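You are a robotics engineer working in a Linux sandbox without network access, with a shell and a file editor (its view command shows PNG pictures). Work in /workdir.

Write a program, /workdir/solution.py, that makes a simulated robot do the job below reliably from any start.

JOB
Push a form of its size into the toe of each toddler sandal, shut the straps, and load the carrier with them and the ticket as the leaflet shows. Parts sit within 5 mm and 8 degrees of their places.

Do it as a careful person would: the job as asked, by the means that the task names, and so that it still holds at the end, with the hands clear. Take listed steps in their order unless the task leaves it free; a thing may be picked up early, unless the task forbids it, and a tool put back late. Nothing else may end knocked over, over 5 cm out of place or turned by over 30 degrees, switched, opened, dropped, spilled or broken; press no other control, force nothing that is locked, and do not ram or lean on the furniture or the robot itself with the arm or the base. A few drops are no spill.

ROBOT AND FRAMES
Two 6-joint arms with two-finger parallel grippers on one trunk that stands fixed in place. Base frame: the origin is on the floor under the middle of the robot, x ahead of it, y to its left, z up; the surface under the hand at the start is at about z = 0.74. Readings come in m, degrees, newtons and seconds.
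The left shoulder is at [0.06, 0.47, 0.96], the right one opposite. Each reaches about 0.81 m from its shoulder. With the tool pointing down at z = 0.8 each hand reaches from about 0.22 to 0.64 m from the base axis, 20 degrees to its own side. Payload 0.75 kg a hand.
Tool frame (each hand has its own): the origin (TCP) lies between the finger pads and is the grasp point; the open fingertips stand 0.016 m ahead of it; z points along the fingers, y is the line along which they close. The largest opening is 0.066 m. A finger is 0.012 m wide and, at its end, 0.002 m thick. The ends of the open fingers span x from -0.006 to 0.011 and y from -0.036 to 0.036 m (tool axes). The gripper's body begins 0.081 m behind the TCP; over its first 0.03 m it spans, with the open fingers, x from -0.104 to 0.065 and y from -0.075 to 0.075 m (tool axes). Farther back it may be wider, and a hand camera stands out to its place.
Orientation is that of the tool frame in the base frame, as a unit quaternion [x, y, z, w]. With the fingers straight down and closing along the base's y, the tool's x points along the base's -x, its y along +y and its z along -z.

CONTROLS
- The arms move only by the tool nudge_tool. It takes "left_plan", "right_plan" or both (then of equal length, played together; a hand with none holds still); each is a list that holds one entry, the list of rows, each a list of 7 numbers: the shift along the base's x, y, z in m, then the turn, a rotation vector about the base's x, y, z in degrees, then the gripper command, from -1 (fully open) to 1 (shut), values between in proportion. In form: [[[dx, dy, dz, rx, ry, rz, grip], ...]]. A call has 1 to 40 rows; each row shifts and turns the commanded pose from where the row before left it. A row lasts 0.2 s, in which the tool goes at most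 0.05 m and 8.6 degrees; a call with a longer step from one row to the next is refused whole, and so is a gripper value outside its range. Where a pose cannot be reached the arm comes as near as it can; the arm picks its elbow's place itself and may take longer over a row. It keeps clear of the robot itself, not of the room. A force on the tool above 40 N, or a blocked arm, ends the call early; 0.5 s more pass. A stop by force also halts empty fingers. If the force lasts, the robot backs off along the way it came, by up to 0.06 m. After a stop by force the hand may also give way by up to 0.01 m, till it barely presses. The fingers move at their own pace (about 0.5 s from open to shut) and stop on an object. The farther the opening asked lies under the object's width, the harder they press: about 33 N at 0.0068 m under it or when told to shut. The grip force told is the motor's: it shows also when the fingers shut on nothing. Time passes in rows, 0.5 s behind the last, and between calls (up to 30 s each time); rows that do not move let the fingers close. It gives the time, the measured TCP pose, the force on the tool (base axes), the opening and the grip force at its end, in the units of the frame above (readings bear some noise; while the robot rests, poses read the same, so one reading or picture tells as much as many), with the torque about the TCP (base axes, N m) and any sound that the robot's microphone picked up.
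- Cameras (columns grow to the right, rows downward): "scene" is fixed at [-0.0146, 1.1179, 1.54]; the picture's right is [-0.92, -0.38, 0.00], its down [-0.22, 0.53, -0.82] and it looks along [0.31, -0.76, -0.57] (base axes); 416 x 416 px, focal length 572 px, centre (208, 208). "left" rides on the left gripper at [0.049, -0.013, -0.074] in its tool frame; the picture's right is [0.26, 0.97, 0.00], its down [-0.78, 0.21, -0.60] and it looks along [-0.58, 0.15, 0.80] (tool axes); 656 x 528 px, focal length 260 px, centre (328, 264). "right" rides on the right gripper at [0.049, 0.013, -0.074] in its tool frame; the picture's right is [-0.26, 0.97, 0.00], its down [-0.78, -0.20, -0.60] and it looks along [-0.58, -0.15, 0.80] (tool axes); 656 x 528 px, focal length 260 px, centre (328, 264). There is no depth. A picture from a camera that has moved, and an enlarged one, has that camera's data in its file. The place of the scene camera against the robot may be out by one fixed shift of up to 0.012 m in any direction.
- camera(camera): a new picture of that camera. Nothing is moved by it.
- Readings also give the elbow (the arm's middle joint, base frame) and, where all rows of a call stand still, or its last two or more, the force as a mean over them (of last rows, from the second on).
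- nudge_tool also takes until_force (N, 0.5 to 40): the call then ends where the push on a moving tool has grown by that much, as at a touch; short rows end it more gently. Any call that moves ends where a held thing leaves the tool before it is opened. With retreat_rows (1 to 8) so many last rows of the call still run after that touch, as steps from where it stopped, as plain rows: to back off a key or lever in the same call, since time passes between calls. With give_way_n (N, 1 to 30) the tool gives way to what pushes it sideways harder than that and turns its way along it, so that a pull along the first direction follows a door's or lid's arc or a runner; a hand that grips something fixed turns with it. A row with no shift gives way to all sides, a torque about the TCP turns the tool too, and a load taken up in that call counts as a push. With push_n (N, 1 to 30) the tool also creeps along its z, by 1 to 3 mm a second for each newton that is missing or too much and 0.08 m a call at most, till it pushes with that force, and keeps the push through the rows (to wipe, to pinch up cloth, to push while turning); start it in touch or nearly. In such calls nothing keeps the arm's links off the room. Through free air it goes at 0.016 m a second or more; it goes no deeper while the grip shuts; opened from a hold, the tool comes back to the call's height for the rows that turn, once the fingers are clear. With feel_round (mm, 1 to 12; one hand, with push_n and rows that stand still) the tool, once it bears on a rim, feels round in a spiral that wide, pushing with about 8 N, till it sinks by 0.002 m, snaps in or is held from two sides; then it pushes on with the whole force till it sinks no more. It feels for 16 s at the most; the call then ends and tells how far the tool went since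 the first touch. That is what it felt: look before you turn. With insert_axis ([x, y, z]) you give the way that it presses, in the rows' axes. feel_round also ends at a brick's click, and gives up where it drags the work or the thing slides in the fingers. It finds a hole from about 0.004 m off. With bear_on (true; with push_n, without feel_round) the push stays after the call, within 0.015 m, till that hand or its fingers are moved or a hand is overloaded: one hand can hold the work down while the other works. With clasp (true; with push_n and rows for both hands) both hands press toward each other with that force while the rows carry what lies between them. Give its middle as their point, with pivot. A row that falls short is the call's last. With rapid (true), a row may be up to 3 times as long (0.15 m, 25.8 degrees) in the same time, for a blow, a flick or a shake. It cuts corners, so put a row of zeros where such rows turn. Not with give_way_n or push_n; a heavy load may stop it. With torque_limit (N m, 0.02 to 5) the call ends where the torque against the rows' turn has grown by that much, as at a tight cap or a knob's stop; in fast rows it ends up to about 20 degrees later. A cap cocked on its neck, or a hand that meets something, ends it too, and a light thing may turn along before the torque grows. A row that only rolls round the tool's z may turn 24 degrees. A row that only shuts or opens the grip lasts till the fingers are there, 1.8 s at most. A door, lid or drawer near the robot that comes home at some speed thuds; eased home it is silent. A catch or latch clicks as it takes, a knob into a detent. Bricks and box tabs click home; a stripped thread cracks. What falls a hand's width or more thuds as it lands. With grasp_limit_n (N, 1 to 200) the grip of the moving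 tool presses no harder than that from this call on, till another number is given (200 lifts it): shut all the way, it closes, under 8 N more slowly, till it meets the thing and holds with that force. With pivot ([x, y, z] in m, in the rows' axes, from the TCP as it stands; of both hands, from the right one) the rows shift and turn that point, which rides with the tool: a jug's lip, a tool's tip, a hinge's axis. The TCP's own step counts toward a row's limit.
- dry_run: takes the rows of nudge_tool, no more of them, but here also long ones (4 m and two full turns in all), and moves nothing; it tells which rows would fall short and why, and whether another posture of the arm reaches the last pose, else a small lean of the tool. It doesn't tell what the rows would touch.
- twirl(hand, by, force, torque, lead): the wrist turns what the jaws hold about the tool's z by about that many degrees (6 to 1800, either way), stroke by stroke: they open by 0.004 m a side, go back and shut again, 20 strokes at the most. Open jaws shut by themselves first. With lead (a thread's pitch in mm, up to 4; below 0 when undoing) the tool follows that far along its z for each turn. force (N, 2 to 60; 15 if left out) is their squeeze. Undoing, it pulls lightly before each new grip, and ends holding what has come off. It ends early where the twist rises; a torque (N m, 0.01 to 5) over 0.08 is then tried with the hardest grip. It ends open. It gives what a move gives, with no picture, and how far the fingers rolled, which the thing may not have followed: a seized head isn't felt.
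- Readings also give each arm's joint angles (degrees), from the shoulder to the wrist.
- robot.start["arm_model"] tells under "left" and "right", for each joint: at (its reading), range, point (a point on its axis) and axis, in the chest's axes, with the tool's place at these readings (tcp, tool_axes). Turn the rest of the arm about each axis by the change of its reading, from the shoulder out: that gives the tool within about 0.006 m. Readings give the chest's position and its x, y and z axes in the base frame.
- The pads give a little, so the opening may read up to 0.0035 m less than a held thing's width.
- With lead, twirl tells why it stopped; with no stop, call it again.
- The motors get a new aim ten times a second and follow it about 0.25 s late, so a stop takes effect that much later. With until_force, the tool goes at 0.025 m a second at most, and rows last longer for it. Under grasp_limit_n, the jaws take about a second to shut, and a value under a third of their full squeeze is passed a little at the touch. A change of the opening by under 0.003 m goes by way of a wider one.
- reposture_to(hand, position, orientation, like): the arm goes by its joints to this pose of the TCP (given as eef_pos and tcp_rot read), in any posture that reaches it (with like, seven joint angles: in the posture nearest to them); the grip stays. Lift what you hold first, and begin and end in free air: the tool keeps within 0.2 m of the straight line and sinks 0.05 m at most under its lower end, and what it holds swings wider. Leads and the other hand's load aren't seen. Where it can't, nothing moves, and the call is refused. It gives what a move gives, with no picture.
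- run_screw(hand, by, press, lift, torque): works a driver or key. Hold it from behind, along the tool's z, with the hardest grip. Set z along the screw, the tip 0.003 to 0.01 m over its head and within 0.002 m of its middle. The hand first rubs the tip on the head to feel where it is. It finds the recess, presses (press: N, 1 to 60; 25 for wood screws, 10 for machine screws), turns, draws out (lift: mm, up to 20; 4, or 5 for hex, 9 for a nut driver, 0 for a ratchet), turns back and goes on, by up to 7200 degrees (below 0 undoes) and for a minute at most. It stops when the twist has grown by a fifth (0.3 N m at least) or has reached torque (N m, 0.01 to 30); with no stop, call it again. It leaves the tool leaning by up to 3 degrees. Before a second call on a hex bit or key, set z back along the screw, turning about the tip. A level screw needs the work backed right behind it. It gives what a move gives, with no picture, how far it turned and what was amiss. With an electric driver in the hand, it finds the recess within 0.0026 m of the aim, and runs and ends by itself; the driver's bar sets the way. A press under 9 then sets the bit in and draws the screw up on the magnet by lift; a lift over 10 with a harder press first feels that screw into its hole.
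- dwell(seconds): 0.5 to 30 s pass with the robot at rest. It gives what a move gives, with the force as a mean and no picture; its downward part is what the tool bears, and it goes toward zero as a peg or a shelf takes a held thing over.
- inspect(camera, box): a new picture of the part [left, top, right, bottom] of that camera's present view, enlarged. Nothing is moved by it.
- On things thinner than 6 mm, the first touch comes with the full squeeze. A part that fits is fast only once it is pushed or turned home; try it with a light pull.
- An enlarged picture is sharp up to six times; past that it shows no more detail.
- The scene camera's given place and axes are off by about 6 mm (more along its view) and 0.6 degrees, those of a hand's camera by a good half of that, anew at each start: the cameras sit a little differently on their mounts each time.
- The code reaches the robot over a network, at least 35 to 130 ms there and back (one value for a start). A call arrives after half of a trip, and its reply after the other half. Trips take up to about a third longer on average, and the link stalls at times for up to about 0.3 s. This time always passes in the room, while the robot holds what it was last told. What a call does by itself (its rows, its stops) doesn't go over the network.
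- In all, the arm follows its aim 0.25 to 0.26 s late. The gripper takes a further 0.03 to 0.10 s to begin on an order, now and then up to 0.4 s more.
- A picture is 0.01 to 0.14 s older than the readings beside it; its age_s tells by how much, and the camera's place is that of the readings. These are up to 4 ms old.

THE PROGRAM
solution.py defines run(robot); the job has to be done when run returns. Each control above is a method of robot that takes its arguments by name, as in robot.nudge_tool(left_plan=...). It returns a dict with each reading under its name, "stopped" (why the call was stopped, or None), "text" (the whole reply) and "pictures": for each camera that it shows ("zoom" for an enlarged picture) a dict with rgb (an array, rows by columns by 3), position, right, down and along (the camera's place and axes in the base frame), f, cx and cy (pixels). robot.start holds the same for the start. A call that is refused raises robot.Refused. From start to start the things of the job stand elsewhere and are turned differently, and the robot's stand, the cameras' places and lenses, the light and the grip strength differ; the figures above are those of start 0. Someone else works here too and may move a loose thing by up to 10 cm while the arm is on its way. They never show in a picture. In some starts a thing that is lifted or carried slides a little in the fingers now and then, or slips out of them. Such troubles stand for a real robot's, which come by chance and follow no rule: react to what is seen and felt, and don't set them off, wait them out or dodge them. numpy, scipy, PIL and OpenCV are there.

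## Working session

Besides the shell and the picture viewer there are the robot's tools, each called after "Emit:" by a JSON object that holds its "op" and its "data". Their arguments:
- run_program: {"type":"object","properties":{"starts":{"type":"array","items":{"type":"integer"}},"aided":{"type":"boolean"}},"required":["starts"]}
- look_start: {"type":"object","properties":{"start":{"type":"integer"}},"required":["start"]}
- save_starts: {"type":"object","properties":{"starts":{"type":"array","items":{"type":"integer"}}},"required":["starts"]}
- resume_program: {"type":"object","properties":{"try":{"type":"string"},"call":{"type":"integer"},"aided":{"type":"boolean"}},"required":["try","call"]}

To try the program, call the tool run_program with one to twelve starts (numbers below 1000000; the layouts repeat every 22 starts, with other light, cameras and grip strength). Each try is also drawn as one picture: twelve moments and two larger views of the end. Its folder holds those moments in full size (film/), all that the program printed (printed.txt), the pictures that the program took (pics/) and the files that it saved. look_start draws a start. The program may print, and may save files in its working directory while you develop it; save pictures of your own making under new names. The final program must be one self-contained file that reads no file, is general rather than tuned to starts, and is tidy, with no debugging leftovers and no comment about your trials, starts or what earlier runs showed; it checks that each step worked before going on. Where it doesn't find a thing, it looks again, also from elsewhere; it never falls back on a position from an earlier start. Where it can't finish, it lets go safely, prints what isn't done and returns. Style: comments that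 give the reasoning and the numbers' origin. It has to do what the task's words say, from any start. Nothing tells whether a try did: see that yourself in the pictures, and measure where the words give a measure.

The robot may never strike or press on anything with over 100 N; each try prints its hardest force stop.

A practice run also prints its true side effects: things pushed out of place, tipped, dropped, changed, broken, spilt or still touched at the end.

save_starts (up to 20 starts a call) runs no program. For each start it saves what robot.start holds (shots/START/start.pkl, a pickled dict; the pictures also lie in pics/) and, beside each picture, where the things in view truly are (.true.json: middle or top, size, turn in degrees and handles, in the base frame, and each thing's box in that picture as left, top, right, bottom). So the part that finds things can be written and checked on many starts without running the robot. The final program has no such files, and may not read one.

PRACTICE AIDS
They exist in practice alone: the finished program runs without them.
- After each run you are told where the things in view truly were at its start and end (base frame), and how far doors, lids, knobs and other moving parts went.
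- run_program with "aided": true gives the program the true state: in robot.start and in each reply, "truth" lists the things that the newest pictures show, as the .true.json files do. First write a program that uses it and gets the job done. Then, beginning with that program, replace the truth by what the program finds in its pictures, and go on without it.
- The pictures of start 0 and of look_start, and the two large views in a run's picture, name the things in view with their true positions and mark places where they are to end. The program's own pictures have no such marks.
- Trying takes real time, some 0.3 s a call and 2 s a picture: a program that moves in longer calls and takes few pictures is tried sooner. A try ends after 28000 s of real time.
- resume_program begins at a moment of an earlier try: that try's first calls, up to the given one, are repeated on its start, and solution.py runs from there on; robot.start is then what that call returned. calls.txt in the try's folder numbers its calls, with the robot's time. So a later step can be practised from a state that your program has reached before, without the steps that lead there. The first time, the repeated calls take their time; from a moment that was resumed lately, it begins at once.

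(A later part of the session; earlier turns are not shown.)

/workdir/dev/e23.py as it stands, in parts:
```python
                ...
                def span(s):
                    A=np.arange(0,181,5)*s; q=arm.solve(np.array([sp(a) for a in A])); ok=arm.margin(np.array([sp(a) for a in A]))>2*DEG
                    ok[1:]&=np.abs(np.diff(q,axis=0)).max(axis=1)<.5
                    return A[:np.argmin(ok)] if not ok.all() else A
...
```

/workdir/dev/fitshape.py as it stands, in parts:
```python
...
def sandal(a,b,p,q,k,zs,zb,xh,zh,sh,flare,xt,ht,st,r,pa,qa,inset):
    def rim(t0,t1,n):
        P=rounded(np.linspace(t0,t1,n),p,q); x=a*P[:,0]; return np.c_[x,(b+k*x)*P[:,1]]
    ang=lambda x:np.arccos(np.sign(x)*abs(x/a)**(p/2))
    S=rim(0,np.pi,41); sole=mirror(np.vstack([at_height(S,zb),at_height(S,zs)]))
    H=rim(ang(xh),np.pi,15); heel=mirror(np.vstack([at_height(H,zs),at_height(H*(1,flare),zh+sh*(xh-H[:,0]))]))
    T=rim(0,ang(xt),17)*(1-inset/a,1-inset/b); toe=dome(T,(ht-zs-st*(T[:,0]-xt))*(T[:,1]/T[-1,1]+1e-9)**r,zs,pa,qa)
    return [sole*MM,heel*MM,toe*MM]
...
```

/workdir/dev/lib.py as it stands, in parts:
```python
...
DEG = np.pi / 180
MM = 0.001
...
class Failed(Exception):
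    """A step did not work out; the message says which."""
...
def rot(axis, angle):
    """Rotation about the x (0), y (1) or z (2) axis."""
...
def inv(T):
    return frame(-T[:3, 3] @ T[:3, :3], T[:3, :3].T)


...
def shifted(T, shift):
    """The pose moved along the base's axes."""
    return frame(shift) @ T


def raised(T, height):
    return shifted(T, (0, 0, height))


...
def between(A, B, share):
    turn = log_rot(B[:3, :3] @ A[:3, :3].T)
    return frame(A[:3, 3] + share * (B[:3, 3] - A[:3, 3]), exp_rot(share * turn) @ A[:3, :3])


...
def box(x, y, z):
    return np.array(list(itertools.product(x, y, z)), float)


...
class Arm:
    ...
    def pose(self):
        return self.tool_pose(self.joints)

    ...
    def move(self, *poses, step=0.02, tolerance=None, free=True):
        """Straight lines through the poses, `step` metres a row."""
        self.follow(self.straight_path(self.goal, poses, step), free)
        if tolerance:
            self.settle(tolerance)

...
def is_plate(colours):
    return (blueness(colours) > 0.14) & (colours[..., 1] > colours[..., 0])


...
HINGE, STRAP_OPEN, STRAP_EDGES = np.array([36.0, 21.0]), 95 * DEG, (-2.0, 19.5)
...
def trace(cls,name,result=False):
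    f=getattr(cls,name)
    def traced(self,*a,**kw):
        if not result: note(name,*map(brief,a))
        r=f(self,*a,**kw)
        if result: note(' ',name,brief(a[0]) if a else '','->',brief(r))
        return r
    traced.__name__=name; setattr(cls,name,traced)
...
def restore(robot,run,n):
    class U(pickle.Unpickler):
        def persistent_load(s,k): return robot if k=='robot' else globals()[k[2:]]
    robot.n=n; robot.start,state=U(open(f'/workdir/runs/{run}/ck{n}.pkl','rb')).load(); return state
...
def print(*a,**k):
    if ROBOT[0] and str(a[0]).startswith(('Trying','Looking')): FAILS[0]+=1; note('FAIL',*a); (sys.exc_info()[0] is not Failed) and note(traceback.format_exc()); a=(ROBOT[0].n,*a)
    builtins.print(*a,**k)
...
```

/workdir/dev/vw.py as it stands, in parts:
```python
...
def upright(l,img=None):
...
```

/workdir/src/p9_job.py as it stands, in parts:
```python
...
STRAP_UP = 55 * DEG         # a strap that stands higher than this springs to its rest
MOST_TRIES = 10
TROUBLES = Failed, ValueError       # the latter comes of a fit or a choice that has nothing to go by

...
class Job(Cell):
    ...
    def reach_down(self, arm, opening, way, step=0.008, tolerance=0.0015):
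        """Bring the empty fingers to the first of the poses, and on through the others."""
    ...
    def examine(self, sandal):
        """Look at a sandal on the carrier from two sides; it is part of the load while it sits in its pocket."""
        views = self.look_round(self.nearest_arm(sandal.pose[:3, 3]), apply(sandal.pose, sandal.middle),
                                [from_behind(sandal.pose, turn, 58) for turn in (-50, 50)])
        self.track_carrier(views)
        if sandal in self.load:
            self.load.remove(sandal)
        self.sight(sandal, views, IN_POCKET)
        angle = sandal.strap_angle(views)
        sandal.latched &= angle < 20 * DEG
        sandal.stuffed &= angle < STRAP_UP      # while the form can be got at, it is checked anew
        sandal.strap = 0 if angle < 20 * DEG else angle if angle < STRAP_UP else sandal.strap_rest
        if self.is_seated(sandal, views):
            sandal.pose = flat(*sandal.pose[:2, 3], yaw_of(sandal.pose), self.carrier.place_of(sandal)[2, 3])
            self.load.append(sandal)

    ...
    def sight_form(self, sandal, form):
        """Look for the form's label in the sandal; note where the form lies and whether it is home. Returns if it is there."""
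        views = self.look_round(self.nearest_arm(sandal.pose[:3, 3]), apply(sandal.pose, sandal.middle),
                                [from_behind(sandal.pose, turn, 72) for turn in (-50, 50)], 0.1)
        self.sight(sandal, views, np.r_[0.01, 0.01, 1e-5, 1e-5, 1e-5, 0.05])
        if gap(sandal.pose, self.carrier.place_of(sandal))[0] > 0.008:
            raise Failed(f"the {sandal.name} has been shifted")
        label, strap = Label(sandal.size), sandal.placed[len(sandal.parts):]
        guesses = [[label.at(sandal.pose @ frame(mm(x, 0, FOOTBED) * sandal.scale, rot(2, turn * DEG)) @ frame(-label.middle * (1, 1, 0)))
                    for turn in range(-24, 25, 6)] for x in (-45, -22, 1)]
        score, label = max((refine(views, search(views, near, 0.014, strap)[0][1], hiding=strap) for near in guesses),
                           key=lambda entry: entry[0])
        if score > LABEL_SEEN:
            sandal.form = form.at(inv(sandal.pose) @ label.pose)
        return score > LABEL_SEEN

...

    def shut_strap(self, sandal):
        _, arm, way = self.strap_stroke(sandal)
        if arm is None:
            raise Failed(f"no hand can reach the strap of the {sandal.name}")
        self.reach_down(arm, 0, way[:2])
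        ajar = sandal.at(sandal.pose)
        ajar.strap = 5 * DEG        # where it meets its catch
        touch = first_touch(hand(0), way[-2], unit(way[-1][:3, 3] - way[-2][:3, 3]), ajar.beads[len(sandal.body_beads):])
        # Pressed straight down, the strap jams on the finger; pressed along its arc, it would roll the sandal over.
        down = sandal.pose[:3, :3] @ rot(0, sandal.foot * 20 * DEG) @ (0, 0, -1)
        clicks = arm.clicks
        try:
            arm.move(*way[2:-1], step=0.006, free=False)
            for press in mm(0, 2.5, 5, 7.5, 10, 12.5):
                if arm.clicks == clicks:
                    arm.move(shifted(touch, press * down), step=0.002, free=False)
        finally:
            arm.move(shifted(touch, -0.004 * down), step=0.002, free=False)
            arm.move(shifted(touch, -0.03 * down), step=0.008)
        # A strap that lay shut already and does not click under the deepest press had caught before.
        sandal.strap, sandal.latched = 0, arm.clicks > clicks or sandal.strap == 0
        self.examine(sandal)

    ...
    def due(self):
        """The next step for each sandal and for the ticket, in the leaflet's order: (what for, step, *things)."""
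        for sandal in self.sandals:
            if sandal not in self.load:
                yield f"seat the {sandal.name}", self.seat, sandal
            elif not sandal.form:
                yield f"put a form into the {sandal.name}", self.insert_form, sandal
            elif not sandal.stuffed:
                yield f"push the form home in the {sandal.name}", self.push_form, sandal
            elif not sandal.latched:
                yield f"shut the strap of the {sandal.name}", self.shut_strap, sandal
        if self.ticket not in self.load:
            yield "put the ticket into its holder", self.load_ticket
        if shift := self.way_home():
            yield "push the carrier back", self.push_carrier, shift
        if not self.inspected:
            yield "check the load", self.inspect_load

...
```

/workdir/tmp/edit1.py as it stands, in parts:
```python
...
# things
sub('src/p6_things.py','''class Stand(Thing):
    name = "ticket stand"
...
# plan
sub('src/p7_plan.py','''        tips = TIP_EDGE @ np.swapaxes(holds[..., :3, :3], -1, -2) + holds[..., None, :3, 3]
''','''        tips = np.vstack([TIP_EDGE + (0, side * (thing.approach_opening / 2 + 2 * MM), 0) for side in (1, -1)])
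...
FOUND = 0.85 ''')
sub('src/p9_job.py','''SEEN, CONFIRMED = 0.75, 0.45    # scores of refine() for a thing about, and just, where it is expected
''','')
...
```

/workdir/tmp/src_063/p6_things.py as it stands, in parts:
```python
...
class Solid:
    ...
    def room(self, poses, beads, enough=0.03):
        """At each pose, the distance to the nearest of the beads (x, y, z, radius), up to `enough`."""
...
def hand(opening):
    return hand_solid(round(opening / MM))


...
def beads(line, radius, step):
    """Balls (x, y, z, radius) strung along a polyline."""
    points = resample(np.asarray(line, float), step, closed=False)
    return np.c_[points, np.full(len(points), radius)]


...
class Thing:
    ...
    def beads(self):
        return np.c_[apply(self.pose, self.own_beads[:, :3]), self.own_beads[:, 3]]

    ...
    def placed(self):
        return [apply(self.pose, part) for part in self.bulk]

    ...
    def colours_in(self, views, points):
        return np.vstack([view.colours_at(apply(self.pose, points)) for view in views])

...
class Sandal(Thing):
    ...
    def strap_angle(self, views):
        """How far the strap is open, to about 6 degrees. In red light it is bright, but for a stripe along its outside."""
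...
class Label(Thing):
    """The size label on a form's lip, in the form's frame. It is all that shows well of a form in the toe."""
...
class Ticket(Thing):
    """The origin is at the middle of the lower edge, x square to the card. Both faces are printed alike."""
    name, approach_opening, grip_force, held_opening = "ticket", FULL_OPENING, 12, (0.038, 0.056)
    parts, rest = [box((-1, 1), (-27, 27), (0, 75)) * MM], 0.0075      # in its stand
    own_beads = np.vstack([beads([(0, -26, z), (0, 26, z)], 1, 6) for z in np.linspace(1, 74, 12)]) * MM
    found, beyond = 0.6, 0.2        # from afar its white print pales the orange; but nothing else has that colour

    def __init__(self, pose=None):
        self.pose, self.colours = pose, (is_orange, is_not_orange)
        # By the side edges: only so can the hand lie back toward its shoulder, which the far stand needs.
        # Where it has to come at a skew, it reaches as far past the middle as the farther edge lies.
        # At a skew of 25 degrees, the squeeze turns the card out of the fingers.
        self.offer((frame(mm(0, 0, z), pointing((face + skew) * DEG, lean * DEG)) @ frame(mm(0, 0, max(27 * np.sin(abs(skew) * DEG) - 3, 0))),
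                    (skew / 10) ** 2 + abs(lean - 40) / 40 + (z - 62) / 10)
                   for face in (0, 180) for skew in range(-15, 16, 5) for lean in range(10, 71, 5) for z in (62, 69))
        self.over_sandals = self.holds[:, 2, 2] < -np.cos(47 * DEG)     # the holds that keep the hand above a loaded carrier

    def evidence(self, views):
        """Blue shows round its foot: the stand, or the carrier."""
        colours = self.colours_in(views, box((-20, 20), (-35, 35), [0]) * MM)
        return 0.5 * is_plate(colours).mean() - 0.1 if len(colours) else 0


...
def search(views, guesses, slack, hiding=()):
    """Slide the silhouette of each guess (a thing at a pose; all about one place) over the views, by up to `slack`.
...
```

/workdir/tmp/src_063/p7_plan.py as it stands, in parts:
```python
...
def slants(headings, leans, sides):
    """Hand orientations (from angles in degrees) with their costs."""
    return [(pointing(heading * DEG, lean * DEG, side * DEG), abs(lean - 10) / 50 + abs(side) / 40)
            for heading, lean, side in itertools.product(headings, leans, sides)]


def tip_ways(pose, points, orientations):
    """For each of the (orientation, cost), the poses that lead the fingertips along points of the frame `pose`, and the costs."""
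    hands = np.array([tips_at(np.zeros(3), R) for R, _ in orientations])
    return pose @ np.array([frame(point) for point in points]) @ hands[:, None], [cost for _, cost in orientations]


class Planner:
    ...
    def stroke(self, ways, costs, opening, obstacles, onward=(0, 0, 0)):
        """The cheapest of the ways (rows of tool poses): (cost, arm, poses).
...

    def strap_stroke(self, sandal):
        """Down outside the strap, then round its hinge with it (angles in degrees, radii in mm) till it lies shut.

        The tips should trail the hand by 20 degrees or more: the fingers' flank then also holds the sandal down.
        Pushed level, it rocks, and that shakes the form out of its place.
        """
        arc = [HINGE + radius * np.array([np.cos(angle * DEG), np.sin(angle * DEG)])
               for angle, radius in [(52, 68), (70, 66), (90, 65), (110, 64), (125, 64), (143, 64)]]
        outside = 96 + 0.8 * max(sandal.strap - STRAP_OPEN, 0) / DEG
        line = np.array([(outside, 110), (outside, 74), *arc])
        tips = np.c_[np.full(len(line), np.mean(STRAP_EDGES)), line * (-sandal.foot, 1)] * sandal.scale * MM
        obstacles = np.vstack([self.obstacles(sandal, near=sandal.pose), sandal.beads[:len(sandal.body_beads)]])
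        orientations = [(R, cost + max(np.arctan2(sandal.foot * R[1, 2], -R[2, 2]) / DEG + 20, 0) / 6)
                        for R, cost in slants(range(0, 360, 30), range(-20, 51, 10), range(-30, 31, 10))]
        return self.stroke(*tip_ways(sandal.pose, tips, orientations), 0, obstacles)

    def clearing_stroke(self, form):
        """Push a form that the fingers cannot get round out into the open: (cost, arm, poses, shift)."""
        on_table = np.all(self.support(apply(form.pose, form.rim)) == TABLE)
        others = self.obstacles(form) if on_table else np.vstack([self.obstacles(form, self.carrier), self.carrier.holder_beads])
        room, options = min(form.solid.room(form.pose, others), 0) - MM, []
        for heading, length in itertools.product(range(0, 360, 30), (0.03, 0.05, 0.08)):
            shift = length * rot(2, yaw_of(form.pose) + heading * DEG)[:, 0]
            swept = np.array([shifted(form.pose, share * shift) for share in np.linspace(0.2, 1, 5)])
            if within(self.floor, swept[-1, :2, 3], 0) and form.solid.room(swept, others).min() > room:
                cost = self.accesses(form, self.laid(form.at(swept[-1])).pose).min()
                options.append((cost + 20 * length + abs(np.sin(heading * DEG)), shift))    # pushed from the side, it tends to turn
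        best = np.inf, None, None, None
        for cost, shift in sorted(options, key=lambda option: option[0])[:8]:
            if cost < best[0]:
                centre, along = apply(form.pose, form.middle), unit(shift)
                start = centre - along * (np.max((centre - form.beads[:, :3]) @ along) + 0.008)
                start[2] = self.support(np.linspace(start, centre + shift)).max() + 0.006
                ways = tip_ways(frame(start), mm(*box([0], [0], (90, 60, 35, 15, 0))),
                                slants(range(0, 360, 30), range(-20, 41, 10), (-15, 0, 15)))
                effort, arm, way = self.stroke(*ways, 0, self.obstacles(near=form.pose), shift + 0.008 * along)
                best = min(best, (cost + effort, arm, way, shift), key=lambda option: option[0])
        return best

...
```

```bash
cd /workdir && python3 - <<'E'
import sys; sys.path.insert(0,'dev'); from ed import *
sub('src/p6_things.py','''        """Blue shows round its foot: the stand, or the carrier."""
        colours = self.colours_in(views, box((-20, 20), (-35, 35), [0]) * MM)
        return 0.5 * is_plate(colours).mean() - 0.1 if len(colours) else 0
''','''        """Blue shows round its foot: the stand, or the carrier. A red patch with none is something else in the room."""
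        colours = self.colours_in(views, box((-20, 20), (-35, 35), [0]) * MM)
        return np.interp(is_plate(colours).mean(), (0, 0.12, 1), (-0.6, -0.04, 0.4)) if len(colours) else 0
''')
sub('src/p6_things.py',"# from afar its white print pales the orange; but nothing else has that colour","# from afar its white print pales the orange")
span('src/p7_plan.py','    def strap_stroke(self','    def clearing_stroke(self','''    def arc_stroke(self, sandal, arc, trail_cost):
        """Down outside the strap, then round its hinge with it, through the (degrees, mm) of the arc.

        `trail_cost` rates the degrees by which the fingertips trail the hand.
        """
        arc = [HINGE + radius * rot(2, angle * DEG)[:2, 0] for angle, radius in arc]
        line = np.array([(arc[0][0] + 18, 110), arc[0] + (18, 0), *arc])
        tips = np.c_[np.full(len(line), np.mean(STRAP_EDGES)), line * (-sandal.foot, 1)] * sandal.scale * MM
        obstacles = np.vstack([self.obstacles(sandal, near=sandal.pose), sandal.beads[:len(sandal.body_beads)]])
        orientations = [(R, cost + trail_cost(np.arctan2(-sandal.foot * R[1, 2], -R[2, 2]) / DEG))
                        for R, cost in slants(range(0, 360, 30), range(-20, 51, 10), range(-30, 31, 10))]
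        return self.stroke(*tip_ways(sandal.pose, tips, orientations), 0, obstacles)

    def strap_stroke(self, sandal):
        """Bring the strap over till it lies shut.

        The tips should trail the hand by 20 degrees or more: the fingers' flank then also holds the sandal down.
        Pushed level, it rocks, and that shakes the form out of its place.
        """
        return self.arc_stroke(sandal, [(52, 68), (70, 66), (90, 65), (110, 64), (125, 64), (143, 64)], lambda trail: max(20 - trail, 0) / 6)

    def raising_stroke(self, sandal):
        """Stand up a strap that has fallen wide open. Trailing fingers would come down on its top, so they are kept upright."""
        angles = np.linspace(50 - (sandal.strap - STRAP_OPEN) / DEG, 52, 4)
        return self.arc_stroke(sandal, zip(angles, (70, 67, 66, 66)), lambda trail: max(trail + 5, 0) / 5)

''')
sub('src/p9_job.py','''        sandal.strap = 0 if angle < 20 * DEG else angle if angle < STRAP_UP else sandal.strap_rest
''','''        sandal.strap = 0 if angle < 20 * DEG else angle if angle < STRAP_UP else max(angle, sandal.strap_rest)
''')
sub('src/p9_job.py','''        label, strap = Label(sandal.size), sandal.placed[len(sandal.parts):]
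''','''        sandal.strap = max(sandal.strap_angle(views), sandal.strap_rest)       # the fingers may have brushed it farther open
        label, strap = Label(sandal.size), sandal.placed[len(sandal.parts):]
''')
sub('src/p9_job.py','''    def shut_strap(self, sandal):
        _, arm, way = self.strap_stroke(sandal)
''','''    def raise_strap(self, sandal):
        _, arm, way = self.raising_stroke(sandal)
        if arm is None:
            raise Failed(f"no hand can raise the strap of the {sandal.name}")
        self.reach_down(arm, 0, way[:2])
        arm.move(*way[2:], step=0.003, free=False)
        arm.move(shifted(way[-1], (0, 0, 0.01) - 0.02 * sandal.foot * sandal.pose[:3, 1]), step=0.006)
        sandal.stuffed = False      # so that form and strap are looked at again

    def shut_strap(self, sandal):
        _, arm, way = self.strap_stroke(sandal)
''')
sub('src/p9_job.py','''            elif not sandal.latched:
''','''            elif sandal.strap > STRAP_WIDE and self.tries[f"raise the strap of the {sandal.name}"] < 3:
                yield f"raise the strap of the {sandal.name}", self.raise_strap, sandal
            elif not sandal.latched:
''')
sub('src/p9_job.py','''MOST_TRIES = 10
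''','''STRAP_WIDE = 103 * DEG      # beyond this, the fingers that are to shut it would come down on it
MOST_TRIES = 10
''')
E
./mk.sh e12; cd dev; export OMP_NUM_THREADS=1; cat > ss3.py <<'E'
import sys,re; from lib import *
class R: counting=0
for run in sys.argv[1:]:
    out=[]
    for l in open(f'/workdir/runs/{run}/trace.txt'):
        if m:=re.search(r'CHECKPOINT (\d+) shut the strap of the (.* L)',l):
            j,_=restore(R(),run,int(m[1])); s=next(s for s in j.sandals if s.name==m[2].strip())
            for a,f in (125,j.raising_stroke),(102,j.strap_stroke):
                s.strap=a*DEG; c,arm,way=f(s); H=hand(0); w=np.array([raised(way[0],.03),way[0],*[between(way[0],way[1],k) for k in (.25,.5,.75,1)]]); R_=(inv(s.pose)@way[0])[:3,:3]
                out.append('%s c%.1f room %.1f tr %.0f'%(s.name[-4:-2],c,H.room(w,s.beads[len(s.body_beads):]).min()*1e3,np.arctan2(-s.foot*R_[1,2],-R_[2,2])/DEG))
    print(run[-3:],*out,sep=' | ')
E
python3 ss3.py $(cd ../runs; ls -d 063* 058*)
```

```text
112 | 24 c0.6 room 11.3 tr -23 | 24 c0.4 room 8.6 tr 27 | 21 c0.0 room 6.9 tr -5 | 21 c0.6 room 4.3 tr 23
115 | 24 c1.2 room 14.6 tr -10 | 24 c0.4 room 8.6 tr 27 | 21 c0.4 room 10.2 tr -16 | 21 c0.9 room 4.3 tr 23
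116 | 24 c0.4 room 11.6 tr -16 | 24 c0.5 room 8.6 tr 27 | 21 c0.0 room 6.9 tr -5 | 21 c0.6 room 4.3 tr 23
117 | 24 c0.5 room 11.6 tr -16 | 24 c0.2 room 11.9 tr 20 | 21 c0.0 room 4.3 tr -9 | 21 c1.3 room 6.1 tr 33
118 | 24 c0.7 room 9.4 tr -8 | 24 c0.2 room 11.9 tr 20 | 21 c0.2 room 8.6 tr -10 | 21 c0.5 room 7.7 tr 27
125 | 24 c0.4 room 8.5 tr -27 | 24 c0.4 room 8.6 tr 27 | 21 c0.0 room 4.3 tr -9 | 21 c0.5 room 7.7 tr 27
127 | 24 c0.7 room 11.3 tr -23 | 24 c2.3 room 4.4 tr 30 | 21 c0.0 room 6.9 tr -5 | 21 c0.7 room 4.3 tr 23
128 | 24 c0.7 room 9.4 tr -8 | 24 c0.3 room 11.9 tr 20 | 21 c0.2 room 8.6 tr -10 | 21 c1.0 room 2.9 tr 36
130 | 24 c0.4 room 8.5 tr -27 | 24 c0.2 room 11.9 tr 20 | 21 c0.0 room 5.6 tr -10 | 21 c0.2 room 10.5 tr 20
131 | 24 c0.5 room 10.1 tr -10 | 24 c0.2 room 11.9 tr 20 | 21 c0.2 room 6.0 tr -17 | 21 c0.5 room 7.7 tr 27
200 | 24 c0.6 room 11.3 tr -23 | 24 c0.4 room 8.6 tr 27 | 21 c0.0 room 6.9 tr -5 | 21 c0.6 room 4.3 tr 23
201 | 24 c0.7 room 8.4 tr -36 | 24 c0.4 room 8.6 tr 27 | 21 c0.0 room 6.9 tr -5 | 21 c0.5 room 9.7 tr 20
207 | 24 c0.7 room 11.3 tr -23 | 24 c0.5 room 8.6 tr 27 | 21 c0.0 room 6.9 tr -5 | 21 c0.6 room 4.3 tr 23
211 | 24 c0.7 room 7.4 tr -11 | 24 c0.2 room 11.9 tr 20 | 21 c0.2 room 8.6 tr -10 | 21 c0.7 room 4.3 tr 23
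212 | 24 c0.6 room 8.4 tr -36 | 24 c0.4 room 8.6 tr 27 | 21 c0.0 room 6.9 tr -5 | 21 c0.6 room 4.3 tr 23
213 | 24 c0.4 room 8.5 tr -27 | 24 c0.4 room 8.6 tr 27 | 21 c0.0 room 4.3 tr -9 | 21 c0.5 room 7.7 tr 27
```

```bash
cd /workdir && ls src && wc -l src/*.py && cat mk.sh && cat tmp/e062.txt && cat dev/ev.py
```

```text
p1_geometry.py
p2_arm.py
p3_view.py
p4_shapes.py
p5_fit.py
p6_things.py
p7_plan.py
p8_cell.py
p9_job.py
   145 src/p1_geometry.py
   260 src/p2_arm.py
   188 src/p3_view.py
    99 src/p4_shapes.py
   157 src/p5_fit.py
   438 src/p6_things.py
   556 src/p7_plan.py
   242 src/p8_cell.py
   583 src/p9_job.py
  2668 total
#!/bin/bash
cd /workdir; cat src/p*.py dev/devlib.py dev/$1.py > solution.py; cat src/p*.py dev/devlib.py > dev/lib.py; python3 -m py_compile solution.py
200|550 -101 -85|518 54 -85 529 -58 -84 529 -159 -85 582 -261 -102|565 59 -87 575 -54 -83 621 -271 -100 571 -155 -84|676 -394 -66
201|525 9 93|555 -148 93 545 -38 93 548 66 93 540 169 95|498 -42 96 511 -146 90 509 65 85 499 165 93|429 111 -87
202|558 17 -101|573 177 -103 550 65 -101 522 -35 -99 502 -133 -102|596 57 -100 617 168 -97 543 -141 -99 563 -42 -98|625 -106 -101
203|563 5 -95|559 163 -94 550 52 -96 534 -52 -93 526 -151 -96|597 49 -92 606 159 -97 576 -54 -97 568 -157 -92|646 -110 -95
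204|533 -95 -87|509 61 -87 513 -50 -88 511 -152 -89 515 -254 -88|560 -47 -83 555 64 -89 557 -252 -86 553 -151 -88|631 -199 -87
205|538 35 -96|536 194 -96 526 83 -96 507 -19 -96 497 -118 -97|572 79 -97 539 -124 -95 549 -23 -98|616 -81 -96
206|511 26 -87|485 182 -86 491 70 -86 489 -32 -86 495 -133 -87|538 74 -87 531 186 -88 530 -28 -87 537 -129 -83|604 -77 -87
207|563 -57 -86|535 98 -86 543 -11 -87 540 -114 -87 548 -216 -87|582 102 -89 590 -9 -84 590 -211 -83 580 -116 -86|659 -159 -86
208|513 129 -91|498 286 -90 497 175 -91 487 72 -90 486 -31 -90|543 175 -87 528 -30 -89 529 71 -89|602 20 -91
210|548 86 -79|502 238 -79 522 128 -79 534 26 -79 553 -73 -81|548 248 -83 568 139 -81 574 35 -81 593 -66 -78|656 -4 -79
# ev.py FILE : lines "start | carrier | 4 sandals (24L 24R 21L 21R) | forms | ticket", each x y yaw (mm, deg)
import sys,numpy as np
def rel(a,b):
    t=np.radians(b[2]+90); d=a[:2]-b[:2]; return np.array([d[0]*np.cos(t)+d[1]*np.sin(t),-d[0]*np.sin(t)+d[1]*np.cos(t),(a[2]-b[2]+180)%360-180])
ALL=[]
for l in open(sys.argv[1]):
    n,C,S,F,K=l.split('|'); C,S,F,K=[np.array(x.split(),float).reshape(-1,3) for x in (C,S,F,K)]; out=[]; worst=0
    for s,pk,sc,mi in zip(S,[(-19,157.5),(-19,45.5),(-26.5,-58),(-26.5,-158.5)],(1,1,.895,.895),(1,-1,1,-1)):
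        e=rel(s,C[0])-(*pk,0); f=[f for f in F if np.linalg.norm(f[:2]-s[:2])<60]
        f=(rel(f[0],s)-(46.5*sc,0,0))*(1,mi,mi) if f else np.full(3,np.nan); ALL.append(f)
        bad=np.hypot(*e[:2])>5 or abs(e[2])>8 or np.hypot(*f[:2])>5 or abs(f[2])>8
        out.append('S %.0f/%.0f F %.1f %.1f %.0f%s'%(np.hypot(*e[:2]),e[2],*f,' BAD'*bool(bad)))
    k=rel(K[0],C[0])-(90.1,-108.1,0); print(n,' | '.join(out),'| T %.0f/%.0f'%(np.hypot(*k[:2]),(k[2]+90)%180-90))
print('form mean',np.nanmean(ALL,0).round(1),'sd',np.nanstd(ALL,0).round(1))
```

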